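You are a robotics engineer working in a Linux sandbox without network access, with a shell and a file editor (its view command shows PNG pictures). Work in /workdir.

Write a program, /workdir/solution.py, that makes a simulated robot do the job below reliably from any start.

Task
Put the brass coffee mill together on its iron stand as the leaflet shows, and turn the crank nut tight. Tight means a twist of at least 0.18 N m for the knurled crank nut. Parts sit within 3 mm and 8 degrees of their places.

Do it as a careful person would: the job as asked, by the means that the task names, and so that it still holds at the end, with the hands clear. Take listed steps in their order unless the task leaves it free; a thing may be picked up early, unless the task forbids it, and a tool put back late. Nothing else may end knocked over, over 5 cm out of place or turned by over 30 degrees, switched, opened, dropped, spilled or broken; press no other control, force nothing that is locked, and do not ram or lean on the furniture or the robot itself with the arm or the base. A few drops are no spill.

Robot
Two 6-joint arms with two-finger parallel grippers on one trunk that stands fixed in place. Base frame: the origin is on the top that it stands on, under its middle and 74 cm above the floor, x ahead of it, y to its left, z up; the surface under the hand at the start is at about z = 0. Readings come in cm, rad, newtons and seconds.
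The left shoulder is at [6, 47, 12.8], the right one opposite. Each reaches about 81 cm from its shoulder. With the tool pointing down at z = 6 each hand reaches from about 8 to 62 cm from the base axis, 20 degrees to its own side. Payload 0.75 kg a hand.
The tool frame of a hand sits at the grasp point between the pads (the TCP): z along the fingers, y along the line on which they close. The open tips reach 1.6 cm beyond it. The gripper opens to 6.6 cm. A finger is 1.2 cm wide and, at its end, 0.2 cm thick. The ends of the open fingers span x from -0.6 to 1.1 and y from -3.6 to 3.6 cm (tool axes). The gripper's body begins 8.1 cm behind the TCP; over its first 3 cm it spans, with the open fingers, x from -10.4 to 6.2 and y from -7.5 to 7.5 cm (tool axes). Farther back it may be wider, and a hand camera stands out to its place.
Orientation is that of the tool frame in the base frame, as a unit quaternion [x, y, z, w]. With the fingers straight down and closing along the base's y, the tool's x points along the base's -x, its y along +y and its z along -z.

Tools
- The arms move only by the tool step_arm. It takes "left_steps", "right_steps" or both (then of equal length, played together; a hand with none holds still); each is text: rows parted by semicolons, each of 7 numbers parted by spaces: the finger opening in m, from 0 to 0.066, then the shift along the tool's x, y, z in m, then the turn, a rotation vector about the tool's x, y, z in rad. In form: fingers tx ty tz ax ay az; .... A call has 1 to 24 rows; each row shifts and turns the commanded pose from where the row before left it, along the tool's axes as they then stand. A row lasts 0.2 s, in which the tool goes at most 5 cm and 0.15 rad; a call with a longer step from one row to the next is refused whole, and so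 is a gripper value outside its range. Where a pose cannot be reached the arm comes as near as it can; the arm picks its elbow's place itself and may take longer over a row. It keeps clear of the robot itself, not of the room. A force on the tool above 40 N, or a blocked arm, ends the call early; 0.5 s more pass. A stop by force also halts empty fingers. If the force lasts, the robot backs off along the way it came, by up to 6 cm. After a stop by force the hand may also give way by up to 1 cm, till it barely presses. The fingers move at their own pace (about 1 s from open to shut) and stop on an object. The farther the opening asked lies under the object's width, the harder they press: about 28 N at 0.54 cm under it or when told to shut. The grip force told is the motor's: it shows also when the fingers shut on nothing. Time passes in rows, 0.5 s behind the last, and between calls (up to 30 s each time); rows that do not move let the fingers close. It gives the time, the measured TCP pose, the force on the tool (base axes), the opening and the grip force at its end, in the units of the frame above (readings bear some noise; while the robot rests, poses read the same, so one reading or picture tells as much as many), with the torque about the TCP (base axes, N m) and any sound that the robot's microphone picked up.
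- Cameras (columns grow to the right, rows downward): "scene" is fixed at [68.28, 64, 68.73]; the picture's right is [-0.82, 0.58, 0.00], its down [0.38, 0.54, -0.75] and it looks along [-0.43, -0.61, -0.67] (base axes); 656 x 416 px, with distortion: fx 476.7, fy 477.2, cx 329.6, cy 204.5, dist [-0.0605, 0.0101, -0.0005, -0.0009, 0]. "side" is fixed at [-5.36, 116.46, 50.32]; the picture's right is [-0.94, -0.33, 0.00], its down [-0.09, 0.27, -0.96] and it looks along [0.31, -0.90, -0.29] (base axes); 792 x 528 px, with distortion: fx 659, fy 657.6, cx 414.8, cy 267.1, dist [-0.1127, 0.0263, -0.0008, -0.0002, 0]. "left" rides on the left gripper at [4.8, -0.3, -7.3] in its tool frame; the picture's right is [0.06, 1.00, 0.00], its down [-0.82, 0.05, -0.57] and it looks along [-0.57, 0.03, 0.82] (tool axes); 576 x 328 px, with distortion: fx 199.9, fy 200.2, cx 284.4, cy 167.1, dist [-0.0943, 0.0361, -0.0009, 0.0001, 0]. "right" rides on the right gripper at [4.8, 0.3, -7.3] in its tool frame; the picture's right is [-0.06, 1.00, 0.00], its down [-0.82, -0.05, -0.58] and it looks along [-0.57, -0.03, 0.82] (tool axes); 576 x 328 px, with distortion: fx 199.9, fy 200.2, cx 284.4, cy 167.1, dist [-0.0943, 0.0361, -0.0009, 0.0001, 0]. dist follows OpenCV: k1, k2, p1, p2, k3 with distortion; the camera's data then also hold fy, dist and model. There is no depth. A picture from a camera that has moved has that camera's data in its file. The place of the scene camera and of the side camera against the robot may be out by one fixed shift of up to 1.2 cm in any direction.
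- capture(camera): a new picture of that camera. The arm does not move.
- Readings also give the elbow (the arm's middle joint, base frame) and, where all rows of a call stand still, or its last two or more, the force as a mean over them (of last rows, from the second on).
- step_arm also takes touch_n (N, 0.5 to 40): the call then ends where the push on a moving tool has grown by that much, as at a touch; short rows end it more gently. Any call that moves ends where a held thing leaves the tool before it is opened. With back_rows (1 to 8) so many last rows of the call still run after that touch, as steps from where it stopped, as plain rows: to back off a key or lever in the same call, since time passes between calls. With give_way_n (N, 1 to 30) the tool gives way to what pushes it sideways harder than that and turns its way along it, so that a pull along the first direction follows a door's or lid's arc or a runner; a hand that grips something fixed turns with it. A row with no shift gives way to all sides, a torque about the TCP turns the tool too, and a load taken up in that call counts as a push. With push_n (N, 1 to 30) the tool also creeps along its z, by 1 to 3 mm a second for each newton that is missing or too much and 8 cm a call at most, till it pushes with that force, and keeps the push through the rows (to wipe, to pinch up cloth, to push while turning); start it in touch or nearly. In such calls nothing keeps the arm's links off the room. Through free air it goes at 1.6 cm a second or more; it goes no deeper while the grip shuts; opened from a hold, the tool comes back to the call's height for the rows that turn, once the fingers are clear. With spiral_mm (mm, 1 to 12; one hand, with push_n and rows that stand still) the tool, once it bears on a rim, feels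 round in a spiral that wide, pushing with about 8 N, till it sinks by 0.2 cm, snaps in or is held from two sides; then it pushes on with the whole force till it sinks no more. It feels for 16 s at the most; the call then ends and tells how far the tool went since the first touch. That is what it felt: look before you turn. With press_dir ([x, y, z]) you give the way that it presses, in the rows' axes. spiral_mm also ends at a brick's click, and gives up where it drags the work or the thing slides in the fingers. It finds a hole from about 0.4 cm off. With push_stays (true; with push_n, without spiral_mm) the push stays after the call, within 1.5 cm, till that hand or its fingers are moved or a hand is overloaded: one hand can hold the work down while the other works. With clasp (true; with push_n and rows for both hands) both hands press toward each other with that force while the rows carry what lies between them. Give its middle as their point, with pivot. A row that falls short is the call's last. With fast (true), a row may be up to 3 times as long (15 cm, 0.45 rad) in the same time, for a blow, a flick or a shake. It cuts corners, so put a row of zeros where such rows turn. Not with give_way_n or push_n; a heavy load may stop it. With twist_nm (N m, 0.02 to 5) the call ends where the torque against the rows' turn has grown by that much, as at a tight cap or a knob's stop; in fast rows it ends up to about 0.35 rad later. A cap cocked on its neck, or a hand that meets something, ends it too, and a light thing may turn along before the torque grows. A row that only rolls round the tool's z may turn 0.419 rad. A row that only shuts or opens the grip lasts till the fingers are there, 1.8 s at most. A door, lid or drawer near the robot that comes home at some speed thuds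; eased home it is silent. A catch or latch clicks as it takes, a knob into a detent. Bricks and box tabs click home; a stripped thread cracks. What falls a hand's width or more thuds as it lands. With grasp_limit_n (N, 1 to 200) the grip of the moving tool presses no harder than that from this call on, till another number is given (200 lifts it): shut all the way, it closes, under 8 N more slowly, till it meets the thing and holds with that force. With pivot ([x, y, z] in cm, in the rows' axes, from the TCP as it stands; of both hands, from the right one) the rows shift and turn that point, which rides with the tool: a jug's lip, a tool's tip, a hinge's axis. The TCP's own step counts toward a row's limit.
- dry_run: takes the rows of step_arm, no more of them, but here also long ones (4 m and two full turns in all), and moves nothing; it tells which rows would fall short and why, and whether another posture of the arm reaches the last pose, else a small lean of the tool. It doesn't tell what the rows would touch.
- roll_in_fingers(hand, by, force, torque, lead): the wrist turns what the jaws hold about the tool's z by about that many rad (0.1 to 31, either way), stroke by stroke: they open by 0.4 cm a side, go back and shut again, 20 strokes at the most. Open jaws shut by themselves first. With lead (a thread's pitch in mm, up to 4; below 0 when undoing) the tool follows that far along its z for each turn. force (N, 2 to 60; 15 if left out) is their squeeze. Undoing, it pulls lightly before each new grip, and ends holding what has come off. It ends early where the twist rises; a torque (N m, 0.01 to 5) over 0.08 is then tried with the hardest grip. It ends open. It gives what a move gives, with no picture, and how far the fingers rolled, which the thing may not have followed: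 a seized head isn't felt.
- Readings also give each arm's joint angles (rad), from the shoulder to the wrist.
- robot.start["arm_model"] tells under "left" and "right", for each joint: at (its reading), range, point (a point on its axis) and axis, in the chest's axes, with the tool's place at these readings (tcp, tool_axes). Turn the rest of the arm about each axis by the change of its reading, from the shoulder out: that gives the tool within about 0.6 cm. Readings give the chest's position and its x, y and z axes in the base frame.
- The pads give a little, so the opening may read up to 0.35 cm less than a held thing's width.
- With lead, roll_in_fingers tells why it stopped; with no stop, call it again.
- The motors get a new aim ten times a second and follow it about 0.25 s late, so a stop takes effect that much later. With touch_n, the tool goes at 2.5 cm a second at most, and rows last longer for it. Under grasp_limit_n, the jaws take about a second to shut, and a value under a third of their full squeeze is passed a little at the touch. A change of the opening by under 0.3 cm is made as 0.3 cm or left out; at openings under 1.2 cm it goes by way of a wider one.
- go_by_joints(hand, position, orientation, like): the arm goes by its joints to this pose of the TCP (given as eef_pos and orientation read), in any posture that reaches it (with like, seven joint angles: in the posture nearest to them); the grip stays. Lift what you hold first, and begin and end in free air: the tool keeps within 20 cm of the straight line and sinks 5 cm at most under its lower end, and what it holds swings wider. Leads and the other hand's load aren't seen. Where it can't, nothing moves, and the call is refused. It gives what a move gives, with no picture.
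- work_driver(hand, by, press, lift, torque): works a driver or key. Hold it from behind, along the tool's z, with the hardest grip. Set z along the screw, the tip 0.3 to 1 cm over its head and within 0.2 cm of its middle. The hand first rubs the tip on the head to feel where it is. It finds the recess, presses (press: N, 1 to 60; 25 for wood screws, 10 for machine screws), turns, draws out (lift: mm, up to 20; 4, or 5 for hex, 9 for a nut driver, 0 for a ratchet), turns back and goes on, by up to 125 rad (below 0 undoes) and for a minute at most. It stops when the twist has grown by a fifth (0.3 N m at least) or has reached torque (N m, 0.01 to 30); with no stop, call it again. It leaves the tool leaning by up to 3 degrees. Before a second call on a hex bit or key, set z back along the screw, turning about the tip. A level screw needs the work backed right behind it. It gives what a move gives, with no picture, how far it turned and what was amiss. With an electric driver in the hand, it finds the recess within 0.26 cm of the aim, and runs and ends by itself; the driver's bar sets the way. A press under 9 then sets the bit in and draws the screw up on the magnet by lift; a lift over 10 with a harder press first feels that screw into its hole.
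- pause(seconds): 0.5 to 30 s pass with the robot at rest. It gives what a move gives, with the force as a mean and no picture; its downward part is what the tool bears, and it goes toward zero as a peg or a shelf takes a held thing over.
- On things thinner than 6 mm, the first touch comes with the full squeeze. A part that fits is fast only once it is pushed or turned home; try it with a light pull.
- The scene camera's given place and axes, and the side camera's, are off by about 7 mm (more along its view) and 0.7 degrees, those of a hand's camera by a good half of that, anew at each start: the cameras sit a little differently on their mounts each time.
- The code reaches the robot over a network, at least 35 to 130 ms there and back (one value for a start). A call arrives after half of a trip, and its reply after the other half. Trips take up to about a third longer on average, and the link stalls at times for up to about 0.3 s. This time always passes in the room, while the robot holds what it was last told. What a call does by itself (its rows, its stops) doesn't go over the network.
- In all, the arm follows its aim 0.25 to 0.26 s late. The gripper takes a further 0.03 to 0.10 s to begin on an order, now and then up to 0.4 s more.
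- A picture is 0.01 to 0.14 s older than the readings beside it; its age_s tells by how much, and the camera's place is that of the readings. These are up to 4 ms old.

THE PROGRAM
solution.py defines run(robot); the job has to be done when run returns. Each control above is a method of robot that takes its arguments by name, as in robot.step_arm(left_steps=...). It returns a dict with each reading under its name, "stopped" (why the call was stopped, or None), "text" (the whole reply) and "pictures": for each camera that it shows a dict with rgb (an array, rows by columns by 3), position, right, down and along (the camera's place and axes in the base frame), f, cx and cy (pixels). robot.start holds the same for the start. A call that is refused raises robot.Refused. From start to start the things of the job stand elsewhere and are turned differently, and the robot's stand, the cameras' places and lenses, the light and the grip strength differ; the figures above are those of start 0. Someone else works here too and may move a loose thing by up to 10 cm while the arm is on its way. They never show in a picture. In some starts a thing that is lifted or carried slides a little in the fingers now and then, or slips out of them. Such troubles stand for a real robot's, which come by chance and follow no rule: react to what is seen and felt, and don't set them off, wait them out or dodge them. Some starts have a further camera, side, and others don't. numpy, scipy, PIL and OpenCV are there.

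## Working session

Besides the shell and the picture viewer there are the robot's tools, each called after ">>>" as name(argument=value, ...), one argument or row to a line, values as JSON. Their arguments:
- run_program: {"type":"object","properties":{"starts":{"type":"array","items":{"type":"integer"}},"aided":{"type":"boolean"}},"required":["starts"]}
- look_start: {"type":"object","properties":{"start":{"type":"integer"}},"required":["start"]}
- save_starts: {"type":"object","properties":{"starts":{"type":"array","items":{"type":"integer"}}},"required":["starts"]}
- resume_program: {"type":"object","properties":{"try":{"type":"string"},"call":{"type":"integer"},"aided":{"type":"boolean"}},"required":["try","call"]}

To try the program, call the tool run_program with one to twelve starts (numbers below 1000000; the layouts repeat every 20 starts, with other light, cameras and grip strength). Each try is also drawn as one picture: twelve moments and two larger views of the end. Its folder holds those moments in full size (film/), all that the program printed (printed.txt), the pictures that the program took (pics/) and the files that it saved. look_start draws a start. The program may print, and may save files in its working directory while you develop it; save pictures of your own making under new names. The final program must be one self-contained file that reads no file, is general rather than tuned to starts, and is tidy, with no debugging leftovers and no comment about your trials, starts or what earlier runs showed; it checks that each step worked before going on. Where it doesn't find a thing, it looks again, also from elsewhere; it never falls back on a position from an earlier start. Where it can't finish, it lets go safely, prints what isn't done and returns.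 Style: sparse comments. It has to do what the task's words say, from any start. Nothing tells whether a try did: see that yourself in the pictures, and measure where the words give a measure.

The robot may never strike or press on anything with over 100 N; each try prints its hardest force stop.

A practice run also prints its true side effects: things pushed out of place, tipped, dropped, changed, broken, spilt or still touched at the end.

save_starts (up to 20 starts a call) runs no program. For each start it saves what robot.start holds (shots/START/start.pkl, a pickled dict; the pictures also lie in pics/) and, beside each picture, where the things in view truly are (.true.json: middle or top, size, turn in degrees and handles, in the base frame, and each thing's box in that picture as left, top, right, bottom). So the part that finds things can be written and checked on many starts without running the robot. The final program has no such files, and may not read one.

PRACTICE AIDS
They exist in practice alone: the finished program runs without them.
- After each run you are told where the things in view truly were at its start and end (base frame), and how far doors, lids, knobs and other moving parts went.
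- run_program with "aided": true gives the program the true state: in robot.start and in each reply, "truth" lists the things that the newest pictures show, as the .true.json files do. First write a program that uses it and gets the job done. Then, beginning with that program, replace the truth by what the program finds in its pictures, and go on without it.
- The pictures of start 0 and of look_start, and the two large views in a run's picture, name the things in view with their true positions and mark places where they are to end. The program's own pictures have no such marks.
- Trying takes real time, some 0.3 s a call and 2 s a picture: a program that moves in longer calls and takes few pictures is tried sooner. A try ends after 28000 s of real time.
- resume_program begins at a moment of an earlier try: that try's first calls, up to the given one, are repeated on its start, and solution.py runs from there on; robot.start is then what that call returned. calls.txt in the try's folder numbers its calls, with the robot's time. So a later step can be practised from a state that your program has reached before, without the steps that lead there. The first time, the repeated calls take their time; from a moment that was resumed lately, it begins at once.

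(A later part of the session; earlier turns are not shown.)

```bash
cd /workdir && cat src/d_arm.py
```

```text
# ---------------------------------------------------------------- arm

UPPER, FORE, HAND, KINK = 30.594, 30.0, 19.97, 0.1974
Q_LOW = np.array([-2.9, -1.6, 0.5, -2.0, 0.3, -2.9])
Q_HIGH = np.array([2.9, 1.17, 2.75, 2.0, 2.12, 2.9])
SLACK = np.array([5, 8, 6.5, 1.5, 1, 2.5]) * 1e-3  # how far friction lets each joint trail
# Doubt about the joints' zeros, their sag under gravity and the turn of the camera on its mount.
FLAW_SD = np.array([0.02, 0.02, 0.025, 0.05, 0.04, 0.05, 0.02, 0.02, 0.015, 0.008, 0.008, 0.008])


def chain(shoulder, q):
    """The tool's pose, and a point and the direction of each joint's axis."""
    A = rot_z(q[0])
    F = A @ rot_y(q[1] + q[2])
    G = F @ rot_z(q[3])
    R = G @ rot_y(q[4]) @ rot_z(q[5])
    elbow = shoulder + A @ rot_y(q[1] + KINK)[:, 2] * UPPER
    wrist = elbow + F[:, 2] * FORE
    return (pose(wrist + R[:, 2] * HAND, R), np.array([shoulder, shoulder, elbow, wrist, wrist, wrist]),
            np.array([UP, A[:, 1], A[:, 1], F[:, 2], G[:, 1], R[:, 2]]))


def solve(shoulder, T):
    """Joint angles for a tool pose, elbow up; the arm is stretched out where the pose is too far."""
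    w = T[:3, 3] - T[:3, 2] * HAND - shoulder
    d = np.clip(norm(w), 2.0, UPPER + FORE)
    turn, slope = np.arctan2(w[1], w[0]), np.arctan2(np.hypot(w[0], w[1]), w[2])
    a = slope - np.arccos(min(1, (UPPER ** 2 + d * d - FORE ** 2) / (2 * UPPER * d)))
    b = slope + np.arccos(min(1, (FORE ** 2 + d * d - UPPER ** 2) / (2 * FORE * d)))
    M = (rot_z(turn) @ rot_y(b)).T @ T[:3, :3]
    return np.array([turn, a - KINK, b - a + KINK, np.arctan2(M[1, 2], M[0, 2]),
                     np.arccos(np.clip(M[2, 2], -1, 1)), np.arctan2(M[2, 1], -M[2, 0])])


def flaw_basis(q):
    """How the joints' true angles depend on the arm's flaws."""
    B = np.eye(6, 9)
    B[1, 6] = (UPPER * np.sin(q[1] + KINK) + FORE * np.sin(q[1] + q[2])) / 50
    B[2, 7] = np.sin(q[1] + q[2])
    B[4, 8] = np.sin(q[1] + q[2] + q[4])
    return B


def strain(q):
    """How awkward a posture is; infinite beyond the joints' ranges."""
    if ((q < Q_LOW) | (q > Q_HIGH)).any():
        return np.inf
    return (10 * max(0, 0.8 - q[2]) + 6 * max(0, 0.55 - q[4]) + 6 * max(0, q[4] - 1.95) + 6 * max(0, q[2] - 2.5)
            + 0.6 * q[3] ** 2 + 0.3 * q[5] ** 2)


class Arm:
    def __init__(self, robot, side):
        self.robot, self.side = robot, side
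        self.part, self.hold, self.grip_width = None, None, 0.0
        start = robot.start
        self.shoulder = np.array(start['arm_model'][side]['point'][1]) + start['chest position']
        self.flaws = np.zeros(12)
        self.read(start)
        self.aim, self.lag, self.way = self.q.copy(), np.zeros(6), np.zeros(6)
        self.opening = min(self.width, 6.6)
        self.view = View(start['pictures'][side])
        self.mount = self.given_mount = inv(self.reading) @ self.view.T

    def read(self, reply):
        self.reply = reply
        R = Rotation.from_quat(reply[self.side + '_orientation']).as_matrix()
        self.reading = pose(reply[self.side + '_eef_pos'], R)
        self.q = solve(self.shoulder, self.reading)
        self.width = reply[self.side + '_width']

    def true_chain(self, q):
        return chain(self.shoulder, q + flaw_basis(q) @ self.flaws[:9])

    @property
    def tool(self):
        return self.true_chain(self.q)[0]

    def camera(self, q):
        """The camera's pose, turned on its mount about the grasp point, where the fingers fix it."""
        return self.true_chain(q)[0] @ pose(R=rot(self.flaws[9:])) @ self.mount

    def jacobian(self, q, point):
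        _, points, axes = self.true_chain(q)
        return np.vstack([np.cross(axes, point - points).T, axes.T])

    def joints(self, T):
        true = solve(self.shoulder, T)
        q = true - flaw_basis(true) @ self.flaws[:9]
        return true - flaw_basis(q) @ self.flaws[:9]

    def nearest(self, T):
        """Joint angles for this pose, drawn in towards the shoulder as far as the reach demands."""
        inward = -level(self.azimuth(T[:3, 3]))
        for k in range(40):
            q = self.joints(pose(inward * k * 0.5) @ T)
            if q[2] > 0.65:
                break
        return np.clip(q, Q_LOW + 0.02, Q_HIGH - 0.02)

    def azimuth(self, point):
        return float(np.arctan2(point[1] - self.shoulder[1], point[0] - self.shoulder[0]))

    def over(self, point, lean, turn=0.0):
        return pose(point, attitude(self.azimuth(point) + turn * DEG, lean * DEG))

    def at_side(self, x, y, z, lean):
        return self.over(np.array([x, y * np.sign(self.shoulder[1]), z]), lean)

    @property
    def shape(self):
        return gripper(round(self.width if self.part else self.opening, 1))

    def skin(self, q):
        """Points on the hand, on what it holds and under the forearm."""
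        T, joints, _ = self.true_chain(q)
        held = [apply(T @ self.hold, BULK[self.part].skin)] if self.part else []
        return np.vstack([apply(T, self.shape.skin), np.linspace(joints[2], joints[3], 8) - 4 * UP, *held])

    def play(self, aims, **options):
        """Sends the arm through these joint aims, one row each; says whether it ran through."""
        rows = []
        for aim in aims:
            a, b = (chain(self.shoulder, q)[0] for q in (self.aim, aim))
            step = inv(a) @ b
            turn = rotvec(step[:3, :3])
            n = int(max(norm(step[:3, 3]) / 4.8, norm(turn) / 0.145) / (3 if options.get('fast') else 1)) + 1
            for i in range(n):
                rows.append(np.r_[self.opening / 100, rot(-turn * i / n) @ step[:3, 3] / n / 100, turn / n])
            self.aim = np.array(aim)
        for k in range(0, len(rows), 24):
            text = '; '.join(' '.join('%.7f' % v for v in row) for row in rows[k:k + 24])
            before = self.tool
            self.read(self.robot.step_arm(**{self.side + '_steps': text}, **options))
            if self.reply['stopped']:
                self.resync()
            if self.part and self.width < self.grip_width - 0.7:
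                name, self.part = self.part, None
                raise Lost(name, (before[:3, 3] + self.tool[:3, 3]) / 2)
            if self.reply['stopped']:
                return False
        return True

    def resync(self):
        self.aim, self.lag, self.way = self.q.copy(), np.zeros(6), np.zeros(6)

    def follow(self, path, **options):
        """Moves through these joint angles, leading each joint by as much as it trails."""
        aims, last = [], self.q
        for q in path:
            way = np.where(np.abs(q - last) > 6e-4, np.sign(q - last), self.way)
            self.lag = self.lag + (way - self.way) * SLACK
            self.way, last = way, q
            aims.append(q + self.lag)
        done = self.play(aims, **options)
        if done:
            self.lag = self.aim - self.q
            if np.abs(self.lag).max() > 0.08:
                self.resync()
                return False
        return done

    def line(self, T, step=2.0):
        """Joint angles along the straight way to T."""
        now = self.tool
        d = np.r_[T[:3, 3] - now[:3, 3], rotvec(T[:3, :3] @ now[:3, :3].T)]
        n = int(max(norm(d[:3]) / step, norm(d[3:]) / (0.04 * step))) + 1
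        return [self.joints(nudged(now, d * (i + 1) / n)) for i in range(n)]

    def wrist_step(self, q, point, shift):
        """The change of the light wrist joints that shifts a point of the tool sideways."""
        J = self.jacobian(q, apply(self.true_chain(q)[0], point))[[0, 1, 5], 3:]
        return np.r_[0, 0, 0, np.linalg.solve(J.T @ J + 1e-3 * np.eye(3), J.T @ np.r_[shift[:2], 0])]

    def settle(self, T, point, within, height, askew=1.5 * DEG):
        """Brings a point of the tool to where it lies in the pose T. Joints stick and slip, so it gets less strict."""
        for slack in np.linspace(1, 2.5, 12):
            now = self.tool
            miss = apply(T, point) - apply(now, point)
            skew = norm(rotvec(T[:3, :3] @ now[:3, :3].T))
            if abs(miss[2]) > height * slack or norm(miss[:2]) > 0.4 or skew > askew * slack:
                self.follow(self.line(T, min(1.5, 0.1 + norm(miss) / 2.5 + 5 * skew)))
            elif norm(miss[:2]) > within * slack:
                self.follow([self.q + self.wrist_step(self.q, point, 0.9 * miss)])
            else:
                break

    def lower(self, point, depth, mouth=None):
        """Takes a point of the tool down, this deep or until it is held up; returns how deep it got.

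        It passes the mouth of an opening by the shoulder alone, since every joint that moves adds scatter."""
        top, asked, gone, lag = apply(self.tool, point), 0.0, 0.0, self.lag
        line = top if mouth is None else mouth
        while gone < depth - 0.08 and asked - gone < 0.7:
            here = apply(self.tool, point)
            step = np.clip(depth - gone, 0.15, 1.4 if 1.0 < gone < depth - 1.6 else 0.35)
            if mouth is not None and here[2] > mouth[2] - 0.25:
                arc = self.jacobian(self.q, here)[:3, 1]
                if here[2] > mouth[2] + 0.15:
                    shift = mouth + arc * (here[2] - mouth[2]) / arc[2] - here
                    self.settle(pose(shift) @ self.tool, point, 0.04, 0.5)
                q = self.q + [0, -step / arc[2], 0, 0, 0, 0]
            else:
                q = self.joints(raised(self.tool, -step))
                q = q + self.wrist_step(q, point, 0.8 * (line - here))
            if not self.follow([(self.q + q) / 2, q]):
                return top[2] - apply(self.tool, point)[2]
            asked, before, gone = asked + step, gone, top[2] - apply(self.tool, point)[2]
            if gone - before > 0.7 * step:
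                asked, lag = gone, self.lag
        if asked - gone > 0.3:
            self.lag = lag
            self.follow([self.q])
        return gone

    @property
    def twist(self):
        """The torque that the last joint puts into a clockwise turn, its own friction included."""
        return -float(np.dot(self.reply[self.side + '_wrist_torque'], self.reading[:3, 2]))

    def jaws(self, opening, **options):
        self.opening = float(np.clip(opening, 0, 6.6))
        return self.play([self.aim], **options)

    def let_go(self, opening):
        self.part = None
        self.jaws(opening)
        self.follow([self.nearest(backed(self.tool, d)) for d in (1, 2, 3, 4)])

    def look(self):
        view = View(self.robot.capture(camera=self.side)['pictures'][self.side])
        q = solve(self.shoulder, view.T @ inv(self.given_mount))
        self.q, self.lag = q, self.lag + self.q - q
        view.arm, view.q, view.T = self, q.copy(), self.camera(q)
        view.mask_fingers(self.tool, self.width)
        self.view = view
        return view

    def find_mount(self, views):
        for view in views:
            view.T = self.mount
        self.mount = pose(-find_fingers(views, self.width)) @ self.mount
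```

```bash
cd /workdir && cat src/e_map.py src/f_room.py src/g_gauge.py
```

```text
# ---------------------------------------------------------------- map

def footprint(name, T):
    """Discs (x, y, radius) that cover a part as seen from above."""
    if name == 'crank':
        return np.c_[apply(T, np.outer(np.linspace(0, 7.27, 6), (1, 0, 0)))[:, :2], np.full(6, 1.0)]
    radius, height = SIZE[name]
    return np.array([[*apply(T, (0, 0, min(height, 5) / 2))[:2], radius]])


def gap(a, b):
    return float((np.linalg.norm(a[:, None, :2] - b[:, :2], axis=2) - a[:, 2:] - b[:, 2]).min())


class Spot:
    """Where a part rests, with the sightings that say so."""

    def __init__(self, name, T, sightings=(), support=1.0):
        self.name, self.T, self.sightings, self.support = name, T, sightings, support

    @property
    def floor(self):
        known = [s.floors[0] for s in self.sightings if s.floors[0] == s.floors[1]]
        return known[0] if known and np.ptp(known) == 0 and 3 * len(known) >= len(self.sightings) else None


class Map:
    """Tells which part lies where, and learns the flaws of both arms from the same sightings."""

    def __init__(self, arms):
        self.arms, self.sightings, self.spots, self.past = arms, [], {}, []

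    def candidates(self, name, doubt):
        """The likeliest spots of a part: where sightings at a possible height agree between pictures."""
        sightings = [s for s in self.sightings if s.name == name]
        if not sightings:
            return []
        T = np.array([s.T for s in sightings])
        z, (low, high) = T[:, 2, 3], np.array([s.floors for s in sightings]).T
        worth = np.array([s.likeness for s in sightings]) / FULL_LIKENESS[name]
        worth *= np.exp(-0.5 * ((z - np.clip(z, low, high)) / doubt) ** 2)
        ends = np.hstack([T[:, :3, 3], 3 * T[:, :3, 0] * (name == 'crank')])
        near = np.linalg.norm(ends[:, None] - ends, axis=2) < 1 + 2 * doubt
        spots = []
        for i in np.flatnonzero(worth > 0.4):
            best = {sightings[j].picture: j for j in np.argsort(worth) if near[i, j] and worth[j] > 0.3}
            chosen = sorted(best.values(), key=lambda j: -worth[j])
            support = worth[chosen] @ (0.5 ** np.arange(1, len(chosen) + 1))
            good = [sightings[j] for j in chosen if worth[j] > 0.6 * worth[chosen[0]]]
            spots.append(Spot(name, good[0].T, good, support))
        spots.sort(key=lambda spot: -spot.support)
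        kept = []
        for spot in spots:
            if all(norm(spot.T[:3, 3] - other.T[:3, 3]) > 2.5 for other in kept):
                kept.append(spot)
        return kept[:4]

    def identify(self, names, doubt=0.4):
        """Chooses a spot for as many of these parts as it can, no two in one place."""
        choices = [[]]
        for name in names:
            options = [(spot, footprint(name, spot.T)) for spot in self.candidates(name, doubt)]
            choices += [chosen + [option] for chosen in choices for option in options
                        if all(gap(option[1], taken) > -1 for _, taken in chosen)]
            choices = sorted(choices, key=lambda chosen: -sum(spot.support for spot, _ in chosen))[:60]
        self.spots = {name: spot for name, spot in self.spots.items() if name not in names}
        self.spots.update({spot.name: spot for spot, _ in choices[0]})
        self.adjust()

    def support(self, name):
        return self.spots[name].support if name in self.spots else 0.0

    def vacate(self, name):
        """Forgets that anything lies at a part's spot, keeping what it taught about the arms."""
        if name in self.spots:
            spot = self.spots.pop(name)
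            self.past.append(spot)
            area = footprint(name, spot.T)
            self.sightings = [s for s in self.sightings if gap(footprint(s.name, s.T), area) > -1]

    def adjust(self):
        spots = [spot for spot in [*self.spots.values(), *self.past] if spot.support > 0.5 and spot.sightings]
        size = 24 + 6 * len(spots)
        for _ in range(3):
            H, g = np.eye(size) * 1e-3, np.zeros(size)
            H[:24, :24] += np.diag(np.tile(FLAW_SD, 2) ** -2)
            g[:24] -= np.concatenate([arm.flaws / FLAW_SD ** 2 for arm in self.arms])
            for k, spot in enumerate(spots):
                own = 24 + 6 * k + np.arange(6)
                H[own[3:], own[3:]] += 10
                for s in spot.sightings:
                    T, tool = s.T, s.arm.true_chain(s.q)[0]
                    miss = np.r_[spot.T[:3, 3] - T[:3, 3], np.cross(T[:3, 2], spot.T[:3, 2])]
                    unturned = np.eye(6)
                    unturned[3:, 3:] -= np.outer(T[:3, 2], T[:3, 2])
                    mount = np.vstack([np.cross(tool[:3, :3].T, T[:3, 3] - tool[:3, 3]).T, tool[:3, :3]])
                    J = unturned @ np.hstack([s.arm.jacobian(s.q, T[:3, 3]) @ flaw_basis(s.q), mount, -np.eye(6)])
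                    index = np.r_[12 * self.arms.index(s.arm) + np.arange(12), own]
                    W = s.info / (1 + miss @ s.info @ miss / 12)
                    H[np.ix_(index, index)] += J.T @ W @ J
                    g[index] += J.T @ W @ miss
                if spot.floor is not None:
                    weight = np.array([0.03, 0.002, 0.002]) ** -2
                    H[own[2:5], own[2:5]] += weight
                    g[own[2:5]] += weight * np.r_[spot.floor - spot.T[2, 3], np.cross(spot.T[:3, 2], UP)[:2]]
            d = np.linalg.solve(H, g)
            for i, arm in enumerate(self.arms):
                arm.flaws = arm.flaws + d[12 * i:12 * i + 12]
            for k, spot in enumerate(spots):
                spot.T = nudged(spot.T, d[24 + 6 * k:][:6])


# ---------------------------------------------------------------- room

MARGIN = 2.5
POLE = Shape(Drum(5, 6), Drum(2.5, 80))
HOLDER = Shape(Drum(1.9, 1.0))


def find_board(views):
    """The board's pose, from its near edge and its ends; behind it stands the leaflet, which is white too."""
    P = table_grid(0.5, BOARD_TOP)
    seen = [steeply_seen(view, P) for view in views]
    white = (sum(whiteness(view, P) * s for view, s in zip(views, seen)) / (sum(seen) + 0.3)).astype(np.float32)
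    X, Y = np.meshgrid(np.arange(-22, 22.1, 0.5), np.arange(-38, 38.1, 0.5))
    best = (-np.inf, None)
    for yaw in np.arange(-12, 13) * DEG:
        x, y = X * np.cos(yaw) + Y * np.sin(yaw), Y * np.cos(yaw) - X * np.sin(yaw)
        beyond = outside(-15 - x, np.abs(y) - 30)
        pattern = -beyond * np.exp(-beyond ** 2 / 5) * np.clip(14 - x, 0, 1)
        match = cv2.filter2D(white, -1, pattern.astype(np.float32), borderType=cv2.BORDER_CONSTANT)
        if match.max() > best[0]:
            best = (match.max(), pose(P.reshape(-1, 3)[match.argmax()] * [1, 1, 0], rot_z(yaw)))
    return best[1]


class Room:
    """What the hands have to keep clear of, and ways around it."""

    def __init__(self, arms):
        self.arms, self.map, self.board, self.holder = arms, Map(arms), None, None
        self.stack = {'stand': np.eye(4)}

    def other(self, arm):
        return self.arms[1 - self.arms.index(arm)]

    @property
    def stand(self):
        return pose(self.map.spots['stand'].T[:3, 3])

    @property
    def loose(self):
        """The stand, and the parts that are neither on it nor in a hand."""
        return ['stand'] + [name for name in SHAPES if name not in [*self.stack, *(arm.part for arm in self.arms)]]

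    def things(self):
        things = {name: spot.T for name, spot in self.map.spots.items()}
        if 'stand' in things:
            things.update({name: self.stand @ T for name, T in self.stack.items()})
        return things

    def above_floor(self, P):
        x, y, z = apply(inv(self.board), P).T
        return np.minimum(z, outside(np.abs(x) - 15, np.abs(y) - 30, z - BOARD_TOP))

    def distance(self, P, without=()):
        """How far points are from the leaflet, the camera pole, the spindle's holder and the parts."""
        x, y, z = apply(inv(self.board), P).T
        d = np.minimum(outside(0.891 * (16 - x) + 0.454 * z, np.abs(y) - 25, z - 26.5), POLE.distance(np.eye(4), P))
        if self.holder is not None and 'spindle' not in without:
            d = np.minimum(d, HOLDER.distance(self.holder, P))
        for name, T in self.things().items():
            low = P[:, 2] < T[2, 3] + SIZE[name][1] + 6
            if name not in without and low.any():
                d[low] = np.minimum(d[low], BULK[name].distance(T, P[low]))
        return d

    def from_arm(self, arm, q, P):
        T, joints, _ = arm.true_chain(q)
        d = np.min([np.linalg.norm(P - c, axis=1) for c in np.linspace(joints[2], joints[3], 7)], 0) - 4.5
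        near = np.linalg.norm(P - apply(T, (0, 0, -10)), axis=1) < 21
        if near.any():
            d[near] = np.minimum(d[near], arm.shape.distance(T, P[near]))
            if arm.part:
                d[near] = np.minimum(d[near], BULK[arm.part].distance(T @ arm.hold, P[near]))
        return d

    def clearance(self, arm, path):
        """The room that an arm has at each posture of a path."""
        P, other = np.vstack([arm.skin(q) for q in path]), self.other(arm)
        d = np.min([self.distance(P), self.above_floor(P), self.from_arm(other, other.q, P) - 1], 0)
        return d.reshape(len(path), -1).min(1)

    def route(self, arm, goal):
        """The shortest of a number of ways to a posture, each by two points in the air, that keeps clear."""
        def travel(a, b):
            return np.linalg.norm(arm.skin(a)[::20] - arm.skin(b)[::20], axis=1).max()

        def between(a, b):
            return list(np.linspace(a, b, int(travel(a, b) / 2.4) + 2)[1:])

        def crowding(path):
            return 6 * (np.maximum(MARGIN - self.clearance(arm, path), 0) ** 2).sum()

        def ways_out(q):
            T, inward = arm.true_chain(q)[0], -level(q[0])
            yield 0.0, [q]
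            for lift, pull in itertools.product((4, 9, 15, 22), (0, 12)):
                shares = np.linspace(0, 1, int(np.hypot(lift, pull) / 2.2) + 2)[1:]
                path = [q] + [arm.nearest(pose(s * lift * UP + s * s * pull * inward) @ T) for s in shares]
                yield np.hypot(lift, pull) + crowding(path[1:]), path

        ways = [(a + b + travel(out[-1], back[-1]), out, back)
                for (a, out), (b, back) in itertools.product(ways_out(arm.q), ways_out(goal))]
        best = (np.inf, None)
        for cost, out, back in sorted(ways, key=lambda way: way[0]):
            if cost < best[0]:
                middle = between(out[-1], back[-1])
                best = min(best, (cost + crowding(middle), out[1:] + middle + back[-2::-1]), key=lambda way: way[0])
        room = self.clearance(arm, [arm.q] + best[1])
        if room.min() < min(room[0], room[-1], 0.8) - 0.4:
            return None
        return best[1]

    def go(self, arm, T, make_way=True):
        """Takes a hand to a pose, or as near as it reaches; the other hand makes way if it has to."""
        goal = arm.nearest(T) if strain(arm.joints(T)) == np.inf else arm.joints(T)
        path = self.route(arm, goal)
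        if path is None and make_way:
            self.park(self.other(arm), False)
            path = self.route(arm, goal)
        if path is None:
            raise Trouble('there is no free way for the %s hand' % arm.side)
        if not arm.follow(path):
            raise Trouble('the %s hand was stopped on its way' % arm.side)

    def park(self, arm, make_way=True):
        self.go(arm, arm.at_side(20, 36, 26, 0), make_way)


# ---------------------------------------------------------------- gauging a fit

def best_fit(view, shape, T, spread, good=0.5, **options):
    """Fits a shape, and tries again more widely while the fit is poor."""
    found = fit(view, shape, T, np.array(spread), **options)
    for wider in (1.0, 2.0, 3.0):
        if found.score < good:
            again = fit(view, shape, T, np.array(spread) * wider, **options)
            found = again if again.score > found.score + 0.02 * wider else found
    return found


def spread_of(name, shift, lean, rise=None):
    return [shift, shift, shift if rise is None else rise, lean, lean, turn_spread(name, max(lean, shift / 5))]


def about(T, point):
    """Takes a small motion about a point to the same motion about the origin of T."""
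    A = np.eye(6)
    A[:3, 3:] = np.cross(np.eye(3), point - T[:3, 3])
    return A


def motion(A, B, point):
    """The small motion about a point that takes pose A to pose B."""
    w = rotvec(B[:3, :3] @ A[:3, :3].T)
    return np.r_[B[:3, 3] - A[:3, 3] + np.cross(w, point - A[:3, 3]), w]


def tower_shape(stack):
    return Shape(*[solid.moved(T[2, 3]) for name, T in stack.items() if name != 'crank'
                   for solid in SHAPES[name].solids])


class Gauge:
    """Measures a part against the one it goes onto, with the cameras of both hands.

    One camera is sure across its view and unsure along it, so the two make up for each other."""

    def __init__(self, room, arm, name):
        self.room, self.arm, self.name = room, arm, name
        self.towers = {eye: room.stand for eye in room.arms}
        self.doubt, self.score = 0.5, 0.0

    def fits(self, eye, part, mate):
        """The tower, the mate and the part in one camera's picture."""
        view, stack, arm = eye.look(), self.room.stack, self.arm
        shift = pose(self.towers[eye][:3, 3] - self.towers[arm][:3, 3])
        hand = [] if eye is arm else [(arm.shape, shift @ arm.tool)]
        tower = best_fit(view, tower_shape(stack), self.towers[eye], spread_of('stand', self.doubt, 0.01, 0.25), 0.42,
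                         others=hand + [(SHAPES[self.name], shift @ part)])
        if tower.score > 0.36:
            self.towers[eye] = tower.T
        high = (0, 0, part[2, 3] - self.towers[arm][2, 3])
        part = pose(apply(self.towers[eye], high) - apply(self.towers[arm], high)) @ part if hand else part
        places = {name: self.towers[eye] @ T for name, T in stack.items()}
        around = [(SHAPES[name], T) for name, T in places.items() if name != mate and abs(T[2, 3] - part[2, 3]) < 9]
        own = best_fit(view, SHAPES[self.name], part, spread_of(self.name, 0.2 if hand else 0.12, 0.04), 0.42,
                       others=hand + around + [(SHAPES[mate], places[mate])], held=bool(eye.part))
        under = fit(view, SHAPES[mate], places[mate], np.array(spread_of(mate, 0.07, 0.02)),
                    others=hand + around + [(SHAPES[self.name], own.T)])
        overlay(view, [tower, under, own])  # DEV
        return view, (tower, under, own)

    def __call__(self, part, mate, height):
        """The part's pose, and the point on the mate's axis at this height over the stand's foot."""
        stack, pictures = self.room.stack, []
        for eye in (self.arm, self.room.other(self.arm)):
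            pictures.append(self.fits(eye, part, mate))
            if eye is self.arm and pictures[0][1][2].score > 0.4:
                part = pictures[0][1][2].T
        scores = np.array([[found.score for found in fits] for _, fits in pictures])
        if scores[:, 0].max() < 0.36:
            raise Lost('stand', self.room.stand[:3, 3])
        self.doubt, self.score = 0.25, scores[:, 2].max()
        tower = self.towers[self.arm]
        poses, point = [tower, tower @ stack[mate], part], apply(tower, (0, 0, height))
        select = np.eye(24).reshape(4, 6, 24)
        play = (0.25, 0.03) if mate == 'spindle' and 'bearing' not in stack else (0.12, 0.015)
        priors = [(select[0], np.r_[0, 0, 0, np.cross(tower[:3, 2], UP)], [0.6] * 3 + [0.012] * 3),
                  (select[1] - select[0], np.zeros(6), spread_of(mate, play[0], play[1] * (1 + 3 * (mate == 'crank')), 0.1)),
                  (select[2], np.zeros(6), spread_of(self.name, 0.4, 0.1)),
                  (select[3], np.zeros(6), [1.0] * 3 + [0.012] * 3)]
        seen = []
        for second, (view, fits) in enumerate(pictures):
            ray = point - view.T[:3, 3]
            noise = np.diag([0.025] * 3 + [0.006] * 3) ** 2
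            noise[:3, :3] += 0.012 ** 2 * np.outer(ray, ray)
            for k, found in enumerate(fits):
                if found.score > 0.33:
                    A = about(found.T, point)
                    W = np.linalg.inv(np.linalg.inv(A.T @ found.info @ A / 3 + 1e-4 * np.eye(6)) + noise)
                    seen.append((select[k] + second * select[3], motion(poses[k], found.T, point), W))
        x, trust = np.zeros(24), np.ones(len(seen))
        for _ in range(4):
            terms = [(J, z, np.diag(np.array(sd) ** -2.0)) for J, z, sd in priors]
            terms += [(J, z, W * t) for (J, z, W), t in zip(seen, trust)]
            x = np.linalg.solve(sum(J.T @ W @ J for J, _, W in terms), sum(J.T @ W @ z for J, z, W in terms))
            trust = [1 / (1 + (z - J @ x) @ W @ (z - J @ x) / 12) for J, z, W in seen]
        self.tower, under, part = (nudged(T, about(T, point) @ d) for T, d in zip(poses, x.reshape(4, 6)))
        target = apply(under, (0, 0, height - stack[mate][2, 3]))
        if mate != 'stand':
            now = inv(self.tower) @ under
            stack[mate] = pose([*now[:2, 3], stack[mate][2, 3]], now[:3, :3])
        if self.arm.part:
            self.arm.hold = inv(self.arm.tool) @ part
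        note_gauge(self, part, mate, target, height, scores, trust)  # DEV
        return part, target
```

```bash
cd /workdir && cat src/h_job.py src/i_build.py
```

```text
# ---------------------------------------------------------------- finding things

SURE = 0.6


class Scout:
    """Looks over the table with the hands' cameras and keeps the map."""

    def __init__(self, room):
        self.room, self.map = room, room.map

    def survey(self):
        arms, views = self.room.arms, []
        for arm in arms:
            arm.opening = 6.6
            arm.follow(arm.line(arm.at_side(20, 36, 24, -10), 3))
        for arm in arms:
            for place in ((20, 36, 22, -10), (34, 28, 22, -10), (28, 12, 22, 0), (14, 20, 22, -5), (24, 22, 21, 22)):
                arm.follow(arm.line(arm.at_side(*place), 3))
                views.append(arm.look())
            arm.find_mount(views[-5:])
            arm.follow(arm.line(arm.at_side(20, 38, 26, 0), 3))
        for view in views:
            self.map.sightings += detect(view, list(SHAPES))
        for doubt in (2.5, 1.0):
            self.map.identify(['stand'], doubt)
        for doubt in (1.0, 0.6, 0.4, 0.4):
            self.map.identify(list(SHAPES), doubt)
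        for view in views:
            view.T = view.arm.camera(view.q)
        self.room.board = find_board(views)
        note_map(self)  # DEV
        self.search(list(SHAPES), views)

    def worth(self, view, P):
        """How well a picture shows each of these points: near, aslant, and not behind a tall part."""
        eye = view.T[:3, 3]
        far = np.linalg.norm(P - eye, axis=1)
        slant = np.arccos((eye[2] - P[:, 2]) / far) / DEG
        worth = view.shows(view.project(P)) * np.minimum(1, (24 / far) ** 2)
        for name, T in self.room.things().items():
            if name in self.room.stack or name == 'barrel':
                radius, height = SIZE[name]
                block = Box(T[:3, 3] - (radius, radius, 0), T[:3, 3] + (radius, radius, height))
                worth *= (block.hits(eye, P - eye)[:, 0] > 1) | (block.distance(P) < 0)
        return worth * np.interp(slant, (5, 25, 52, 62), (0.2, 1, 1, 0))

    def search(self, names, views=(), near=None):
        """Looks from further places until these parts are found for sure."""
        views, grid = list(views), table_grid(3, 2.5).reshape(-1, 3)
        x, y, _ = apply(inv(self.room.board), grid).T
        likely = np.exp(-np.maximum(outside(np.abs(x) - 15, np.abs(y) - 30), 0) / 6) * (x < 17)
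        if near is not None:
            likely = likely * 0.1 + np.exp(-(np.linalg.norm((grid - near)[:, :2], axis=1) / 13) ** 2) * (x < 17)
        for looks in range(14):
            doubtful = [name for name in names if self.map.support(name) < SURE - 0.02 * looks]
            if not doubtful:
                return
            weak = [self.map.spots[name] for name in doubtful if name in self.map.spots]
            belief = np.clip([(spot.support - 0.15) / 0.35 for spot in weak], 0.1, 0.9)
            P = np.vstack([grid, *[apply(spot.T, UP) for spot in weak]])
            seen = sum((self.worth(view, P) for view in views), np.zeros(len(P)))
            unseen = likely * np.exp(-1.5 * seen[:len(grid)])
            interest = np.r_[unseen / unseen.sum() * (len(doubtful) - belief.sum()), belief * 0.6 ** seen[len(grid):]]
            views.append(self.go_and_see(P, interest, views).look())
            self.map.sightings += detect(views[-1], self.room.loose)
            self.map.identify(self.room.loose)
            note_map(self, doubtful)  # DEV

    def go_and_see(self, P, interest, views):
        """Sends a free hand to where it sees most of what is of interest."""
        room, options = self.room, []
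        for arm in [arm for arm in room.arms if not arm.part]:
            view = copy.copy(arm.view)
            for x, y, z, turn in itertools.product(range(4, 45, 8), range(-36, 37, 8), (15, 22), (-50, 0, 50)):
                q = arm.joints(arm.over(np.array([x, y, z]), 5, turn))
                if strain(q) < 2:
                    view.T = arm.camera(q)
                    fresh = min([1] + [norm(view.T[:3, 3] - old.T[:3, 3]) / 12 for old in views])
                    options.append((self.worth(view, P) @ interest * fresh, arm, q))
        for _, arm, q in sorted(options, key=lambda option: -option[0]):
            arm.opening = 6.6
            skin, other = arm.skin(q), room.other(arm)
            if room.distance(skin).min() > 4:
                if room.from_arm(other, other.q, skin).min() < 12:
                    room.park(other)
                room.go(arm, arm.true_chain(q)[0])
                return arm
        raise Trouble('there is no place to look from')

    def sight(self, arm, name, T, shift, lean):
        """A part's pose from close by."""
        view = arm.look()
        around = [(SHAPES[other], U) for other, U in self.room.things().items()
                  if other != name and norm(U[:3, 3] - T[:3, 3]) < 14]
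        found = best_fit(view, SHAPES[name], T, spread_of(name, shift, lean, 0.6 * shift), 0.58, others=around)
        overlay(view, [found])  # DEV
        note('sight', name, found.T[:3, 3] - T[:3, 3], 'tilt %.0f score %.2f like %.2f' % (tilt(found.T) / DEG, found.score, likeness(view, name, found)))  # DEV
        if found.score < 0.45:
            raise Lost(name, T[:3, 3])
        return found.T

    def watch(self, eye, height, busy):
        """Sends the free hand to look at the tower, clear of these postures of the other; says whether it could."""
        room, options = self.room, []
        arm, point = room.other(eye), apply(room.stand, height * UP)
        across = facing(arm.true_chain(busy[-1])[0])
        for far, lean, turn, above in itertools.product((11.5, 14.5, 18), (35, 45, 55), range(-30, 31, 15), (3, 7)):
            yaw = eye.azimuth(point) + turn * DEG
            q = eye.joints(pose(point - far * level(yaw) + above * UP, attitude(yaw, lean * DEG)))
            cost = strain(q) + 0.15 * far + 1.5 * abs(np.cos(yaw - across)) + 0.1 * above + 0.02 * abs(lean - 45)
            options.append((cost + min(1, 10 * norm(q - eye.q)), q))
        eye.opening = 6.6
        for cost, q in sorted(options, key=lambda option: option[0]):
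            P = eye.skin(q)
            if (cost < np.inf and min(room.distance(P).min(), room.above_floor(P).min()) > MARGIN
                    and all(room.from_arm(arm, posture, P).min() > 4 for posture in [arm.q, *busy])):
                if norm(q - eye.q) > 0.06 or eye.width < 6:
                    room.go(eye, eye.true_chain(q)[0], False)
                return True
        room.park(eye, False)
        return False

    def find_square(self, arm):
        """The turn of the spindle's square, from close pictures that one hand takes from three sides."""
        top, yaws = apply(self.room.stand, 17.6 * UP), np.arange(0, 90, 5) * DEG
        square = Shape(Box((-0.34, -0.34, 0), (0.34, 0.34, 0.85), brass=False))
        thread = Lathe([(0, 0.85), (0.29, 0.85), (0.29, 1.55), (0.2, 1.7), (0, 1.7)], brass=False)
        crown = Shape(thread, SHAPES['bearing'].solids[1].moved(-3.2), SHAPES['cover'].solids[0].moved(-2.2))
        scores = np.zeros(len(yaws))
        for turn in (0, -28, 28):
            self.room.go(arm, arm.over(top + 2.5 * UP - level(arm.azimuth(top) + turn * DEG), 20, turn))
            view = arm.look()
            found = best_fit(view, crown, pose(top), spread_of('cover', 0.3, 0.01), others=[(square, pose(top))])
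            overlay(view, [found])  # DEV
            top = found.T[:3, 3] if found.score > 0.45 else top
            scores += [fit(view, square, pose(top, rot_z(yaw)), np.array([0.03, 0.03, 0.05, 0.003, 0.003, 0.02]),
                           others=[(Shape(thread), pose(top))], tries=300).score for yaw in yaws]
        scores = sum(weight * np.roll(scores, k) for k, weight in zip(range(-2, 3), (1, 2, 3, 2, 1)))
        note('square %.0f' % (yaws[scores.argmax()] / DEG), (scores * 100 / 27).astype(int), tstr('spindle'))  # DEV
        return yaws[scores.argmax()]


# ---------------------------------------------------------------- building the mill

class Step:
    """How a part is held and where it goes; heights are those of its foot over the stand's.

    gates lists what it has to be threaded onto: the mate, the height at which they meet, and the aim's allowance."""

    def __init__(self, seat, gates, grip_height, leans, width):
        self.seat, self.gates, self.grip_height, self.leans, self.width = seat, gates, grip_height, leans, width
        self.opening = min(6.6, width + 2.0)
        self.hover = gates[0][1] + 2.5
        self.watch_height = 8.0 if seat < 10 else 18.0


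TIP = 19.3
STEPS = {
    'cup': Step(1.4, [('stand', 3.6, 0.25)], 3.4, (20, 10, 30, 40), 5.1),
    'housing': Step(5.4, [('cup', 6.2, 0.25)], 1.8, (20, 10, 30, 40), 5.1),
    'spindle': Step(5.6, [('housing', 6.6, 0.2)], 5.5, (32, 40), 1.0),
    'ring': Step(7.0, [('spindle', TIP, 0.5), ('housing', 8.0, 0.2)], 2.0, (32, 40), 4.4),
    'barrel': Step(8.0, [('spindle', TIP, 0.6), ('ring', 9.4, 0.2)], 5.3, (25, 15, 35, 45), 5.1),
    'bearing': Step(14.4, [('spindle', TIP, 0.2), ('barrel', 15.0, 0.15)], 2.15, (20, 10, 30, 40), 1.8),
    'cover': Step(15.4, [('spindle', TIP, 0.35), ('bearing', 17.2, 0.2)], 0.0, (15, 5, 25, 35), 5.1),
    'crank': Step(17.6, [('spindle', TIP, 0.15), ('spindle', 18.45, 0.25)], 0.0, (15, 5, 25, 35), 2.1),
    'nut': Step(19.0, [('crank', TIP, 0.15)], 0.85, (10, 0, 20, 30), 2.6),
}
OUT_OF_REACH = 30


def grip_pose(name, yaw, lean):
    """The tool's pose in a part's frame, with the fingertips clear of what the part stands on."""
    height = max(STEPS[name].grip_height, 0.12 + 0.5 * np.cos(lean) + 0.55 * np.sin(lean))
    return pose(height * UP, attitude(yaw, lean)) @ pose(-PAD)


class Builder:
    """Takes the parts one by one and puts them on the tower."""

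    def __init__(self, scout):
        self.scout, self.room, self.map, self.stack = scout, scout.room, scout.map, scout.room.stack
        self.square = 0.0

    def holding(self, arm, hold, foot, turn=0.0):
        """The tool's pose that holds a part upright at this point, the crank in line with the spindle's square."""
        yaw = self.square + turn if arm.part == 'crank' else arm.azimuth(foot) - facing(hold[:3, :3].T)
        return pose(foot, rot_z(yaw)) @ inv(hold)

    def postures(self, arm, name, hold):
        """The arm's joint angles as it takes a part down to its seat."""
        heights = np.linspace(STEPS[name].hover, STEPS[name].seat, 3)
        return [arm.joints(self.holding(arm, hold, apply(self.room.stand, h * UP))) for h in heights]

    def placing_cost(self, arm, name, hold):
        return min(OUT_OF_REACH, max(strain(q) for q in self.postures(arm, name, hold)))

    def grip_cost(self, arm, name, G):
        cost = (strain(arm.joints(G)) + strain(arm.joints(backed(G, 6)))) / 2
        if cost < np.inf:
            P = np.vstack([apply(backed(G, d), gripper(STEPS[name].opening).skin) for d in (0, 3, 6)])
            room = self.room.distance(P, [name]).min()
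            cost += 1.5 * max(0, 2.2 - room) ** 2 + 40 * max(0, 0.4 - room)
            cost += 30 * max(0, 0.05 - self.room.above_floor(P).min())
        return cost

    def choose_grip(self, name, T):
        """The cost, the arm and the grip that are best for a part that lies at T."""
        options, leans = [], STEPS[name].leans
        for arm, lean in itertools.product(self.room.arms, leans):
            placing = self.placing_cost(arm, name, inv(grip_pose(name, 0, lean * DEG))) + abs(lean - leans[0]) / 15
            for yaw in range(0, 360, 180 if name == 'crank' else 15):
                grip = grip_pose(name, yaw * DEG, lean * DEG)
                options.append((self.grip_cost(arm, name, T @ grip) + placing, arm, grip))
        return min(options, key=lambda option: option[0])

    def aim_crank(self, arm):
        """Of the four ways that the crank fits, takes one that the arm can manage and that leaves the nut free."""
        options = []
        for self.square in self.square + np.arange(4) * np.pi / 2:
            self.stack['crank'] = pose(STEPS['crank'].seat * UP, rot_z(self.square))
            nut = self.choose_grip('nut', self.map.spots['nut'].T)[0] if 'nut' in self.map.spots else 0
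            options.append((self.placing_cost(arm, 'crank', arm.hold) + min(nut, 20), self.square))
            del self.stack['crank']
        self.square = min(options)[1]

    def take(self, name):
        """Picks a part up; returns the arm that holds it."""
        self.scout.search([name])
        if name not in self.map.spots:
            raise Trouble('the %s is nowhere to be seen' % name)
        spot, step = self.map.spots[name], STEPS[name]
        cost, arm, grip = self.choose_grip(name, spot.T)
        note('grip', name, arm.side, 'lean %.0f' % (np.arccos(-grip[2, 2]) / DEG), 'cost %.1f' % cost, arm.joints(spot.T @ grip))  # DEV
        if cost == np.inf:
            raise Trouble('the %s is out of reach' % name)
        busy = [arm.joints(backed(spot.T @ grip, d)) for d in (0, 6)] + self.postures(arm, name, inv(grip))
        self.scout.watch(self.room.other(arm), step.watch_height, busy)
        arm.opening = step.opening
        self.room.go(arm, backed(spot.T @ grip, 6))
        flat = spot.floor is not None or name == 'spindle'
        for shift, back in ((0.4, 2.0), (0.2, 0.0)):
            spot.T = self.scout.sight(arm, name, spot.T, shift, 0.015 if flat else shift / 4)
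            arm.settle(backed(spot.T @ grip, back), PAD, 0.08 + back / 10, 0.12 + back / 5)
        note_grasp(arm, name, spot.T @ grip)  # DEV
        arm.jaws(0)
        if abs(arm.width + 0.15 - step.width) > 0.45:
            arm.let_go(step.opening)
            raise Lost(name, spot.T[:3, 3])
        if name == 'spindle' and self.room.holder is None:
            self.room.holder = spot.T
        self.map.vacate(name)
        arm.part, arm.hold, arm.grip_width = name, inv(arm.tool) @ spot.T, arm.width
        arm.follow([arm.nearest(raised(arm.tool, dz)) for dz in (0.8, 1.6, 2.6, 4.0)])
        view = arm.look()
        found = best_fit(view, SHAPES[name], arm.tool @ arm.hold, spread_of(name, 0.2, 0.05), held=True)
        overlay(view, [found])  # DEV
        note('held', name, arm.width, (inv(arm.tool) @ found.T - arm.hold)[:3, 3], 'tilt %.0f score %.2f' % (tilt(found.T) / DEG, found.score), tstr(name))  # DEV
        if found.score > 0.4:
            arm.hold = inv(arm.tool) @ found.T
        if name == 'crank':
            self.aim_crank(arm)
        return arm

    def set_down(self, arm):
        """Puts the held part where both hands can get at it, or the spindle back in its holder."""
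        name, room, options = arm.part, self.room, []
        places = apply(room.board, [(x, y, BOARD_TOP) for x in range(-10, 11, 2) for y in range(-24, 25, 2)])
        for foot in [room.holder[:3, 3]] if name == 'spindle' else places:
            T = pose(foot, rot_z(arm.azimuth(foot) - facing(arm.hold[:3, :3].T)))
            P = apply(T, BULK[name].skin)
            cost = 2 * max(0, 5 - room.distance(P, [name]).min()) + 0.1 * norm(foot[:2] - (25, 0))
            cost += 10 * (room.above_floor(P).max() > SIZE[name][1] + 0.1)
            options.append((cost + min(OUT_OF_REACH, self.grip_cost(arm, name, T @ inv(arm.hold))), T))
        T = min(options, key=lambda option: option[0])[1]
        room.park(room.other(arm))
        room.go(arm, raised(T, 4) @ inv(arm.hold))
        arm.settle(raised(T, 1.6) @ inv(arm.hold), arm.hold[:3, 3], 0.05, 0.2)
        arm.lower(arm.hold[:3, 3], 2.2)
        self.map.spots[name] = Spot(name, arm.tool @ arm.hold)
        arm.let_go(STEPS[name].opening)

    def align(self, gauge, mate, height, allowance, attempt):
        """Brings the held part over its mate, just above this height; returns the point to aim its foot at."""
        arm = gauge.arm
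        aside = level(2.4 * attempt) * 0.03 * attempt * (attempt > 1)
        turn = 7 * DEG * ((attempt + 1) // 2) * (-1) ** attempt
        for tries in range(8):
            part, target = gauge(arm.tool @ arm.hold, mate, height)
            miss = part[:3, 3] - target - aside
            over = np.clip(miss[2], 0.55, min(0.6 + norm(miss[:2]), 2.0))
            goal = self.holding(arm, arm.hold, target + aside + over * UP, turn)
            skew = norm(rotvec(goal[:3, :3] @ arm.tool[:3, :3].T))
            close = norm(miss[:2]) < allowance + 0.02 * tries and 0.22 < miss[2] < 0.7 + 3 * allowance
            if close and skew < (2.5 + 0.5 * tries) * DEG:
                return target + aside
            if strain(arm.joints(goal)) == np.inf:
                break
            arm.settle(goal, arm.hold[:3, 3], 0.06 + 0.1 * norm(miss[:2]), 0.2 + 0.1 * norm(miss[:2]))
        raise Trouble('the %s cannot be lined up' % gauge.name)

    def thread(self, gauge, gate, end, last):
        """Takes the held part through a gate and down to the height end."""
        arm, (mate, height, allowance) = gauge.arm, gate
        for attempt in range(7):
            mouth = self.align(gauge, mate, height, allowance, attempt)
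            foot = height + (arm.tool @ arm.hold)[2, 3] - mouth[2]
            for again in range(3):
                foot -= arm.lower(arm.hold[:3, 3], foot - end, mouth)
                note('lowered to %.2f of %.2f' % (foot, end))  # DEV
                if foot < end + 0.25 and not last:
                    return
                part, mouth = gauge(arm.tool @ arm.hold, mate, height)
                miss = part[:3, 3] - mouth
                foot = height + miss[2]
                # A part that is well in sinks the rest of the way by itself, once the fingers are off it.
                if foot < min(end + (0.8 if again and last else 0.3), height - 0.05) and norm(miss[:2]) < 0.25:
                    return
                if miss[2] > -0.25:
                    break
                arm.settle(self.holding(arm, arm.hold, mouth + miss[2] * UP), arm.hold[:3, 3], 0.05, 0.3)
        raise Trouble('the %s does not go on' % gauge.name)

    def put_on(self, arm):
        name, step = arm.part, STEPS[arm.part]
        hover = apply(self.room.stand, step.hover * UP)
        if norm((arm.tool @ arm.hold)[:2, 3] - hover[:2]) > 2:
            self.room.go(arm, self.holding(arm, arm.hold, hover - 4 * level(arm.azimuth(hover))))
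        self.scout.watch(self.room.other(arm), step.watch_height, self.postures(arm, name, arm.hold))
        gauge = Gauge(self.room, arm, name)
        ends = [min(low[1] + 0.6, high[1] - 0.5) for high, low in zip(step.gates, step.gates[1:])] + [step.seat]
        try:
            for gate, end in zip(step.gates, ends):
                if end == step.seat or (arm.tool @ arm.hold)[2, 3] - self.room.stand[2, 3] > gate[1] - 0.4:
                    self.thread(gauge, gate, end, end == step.seat)
            part = arm.tool @ arm.hold
        except Lost as lost:
            if lost.name != name:
                raise
            part = pose(apply(gauge.towers[arm], step.seat * UP), (arm.tool @ arm.hold)[:3, :3])
        arm.let_go(step.opening)
        self.check_seat(gauge, part)

    def check_seat(self, gauge, part):
        name, step = gauge.name, STEPS[gauge.name]
        part, seat = gauge(part, step.gates[-1][0], step.seat)
        miss = part[:3, 3] - seat
        if gauge.score < 0.42 or miss[2] < -0.45:
            raise Lost(name, seat)
        if norm(miss[:2]) > 0.35 or miss[2] > 0.4 or tilt(part) > (14 if name in ('crank', 'nut') else 6) * DEG:
            self.map.spots[name] = Spot(name, part)
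            raise Trouble('the %s is not on its seat' % name)
        self.stack[name] = pose([*(inv(gauge.tower) @ part)[:2, 3], step.seat], part[:3, :3])

    def add(self, name):
        self.scout.search(['stand'])
        if 'stand' not in self.map.spots:
            raise Trouble('the stand is nowhere to be seen')
        arm = next((arm for arm in self.room.arms if arm.part == name), None) or self.take(name)
        if self.placing_cost(arm, name, arm.hold) == OUT_OF_REACH:
            self.set_down(arm)
            raise Trouble('the %s has to be taken with another grip' % name)
        self.put_on(arm)
        if name == 'cover':
            self.square = self.scout.find_square(arm)
```

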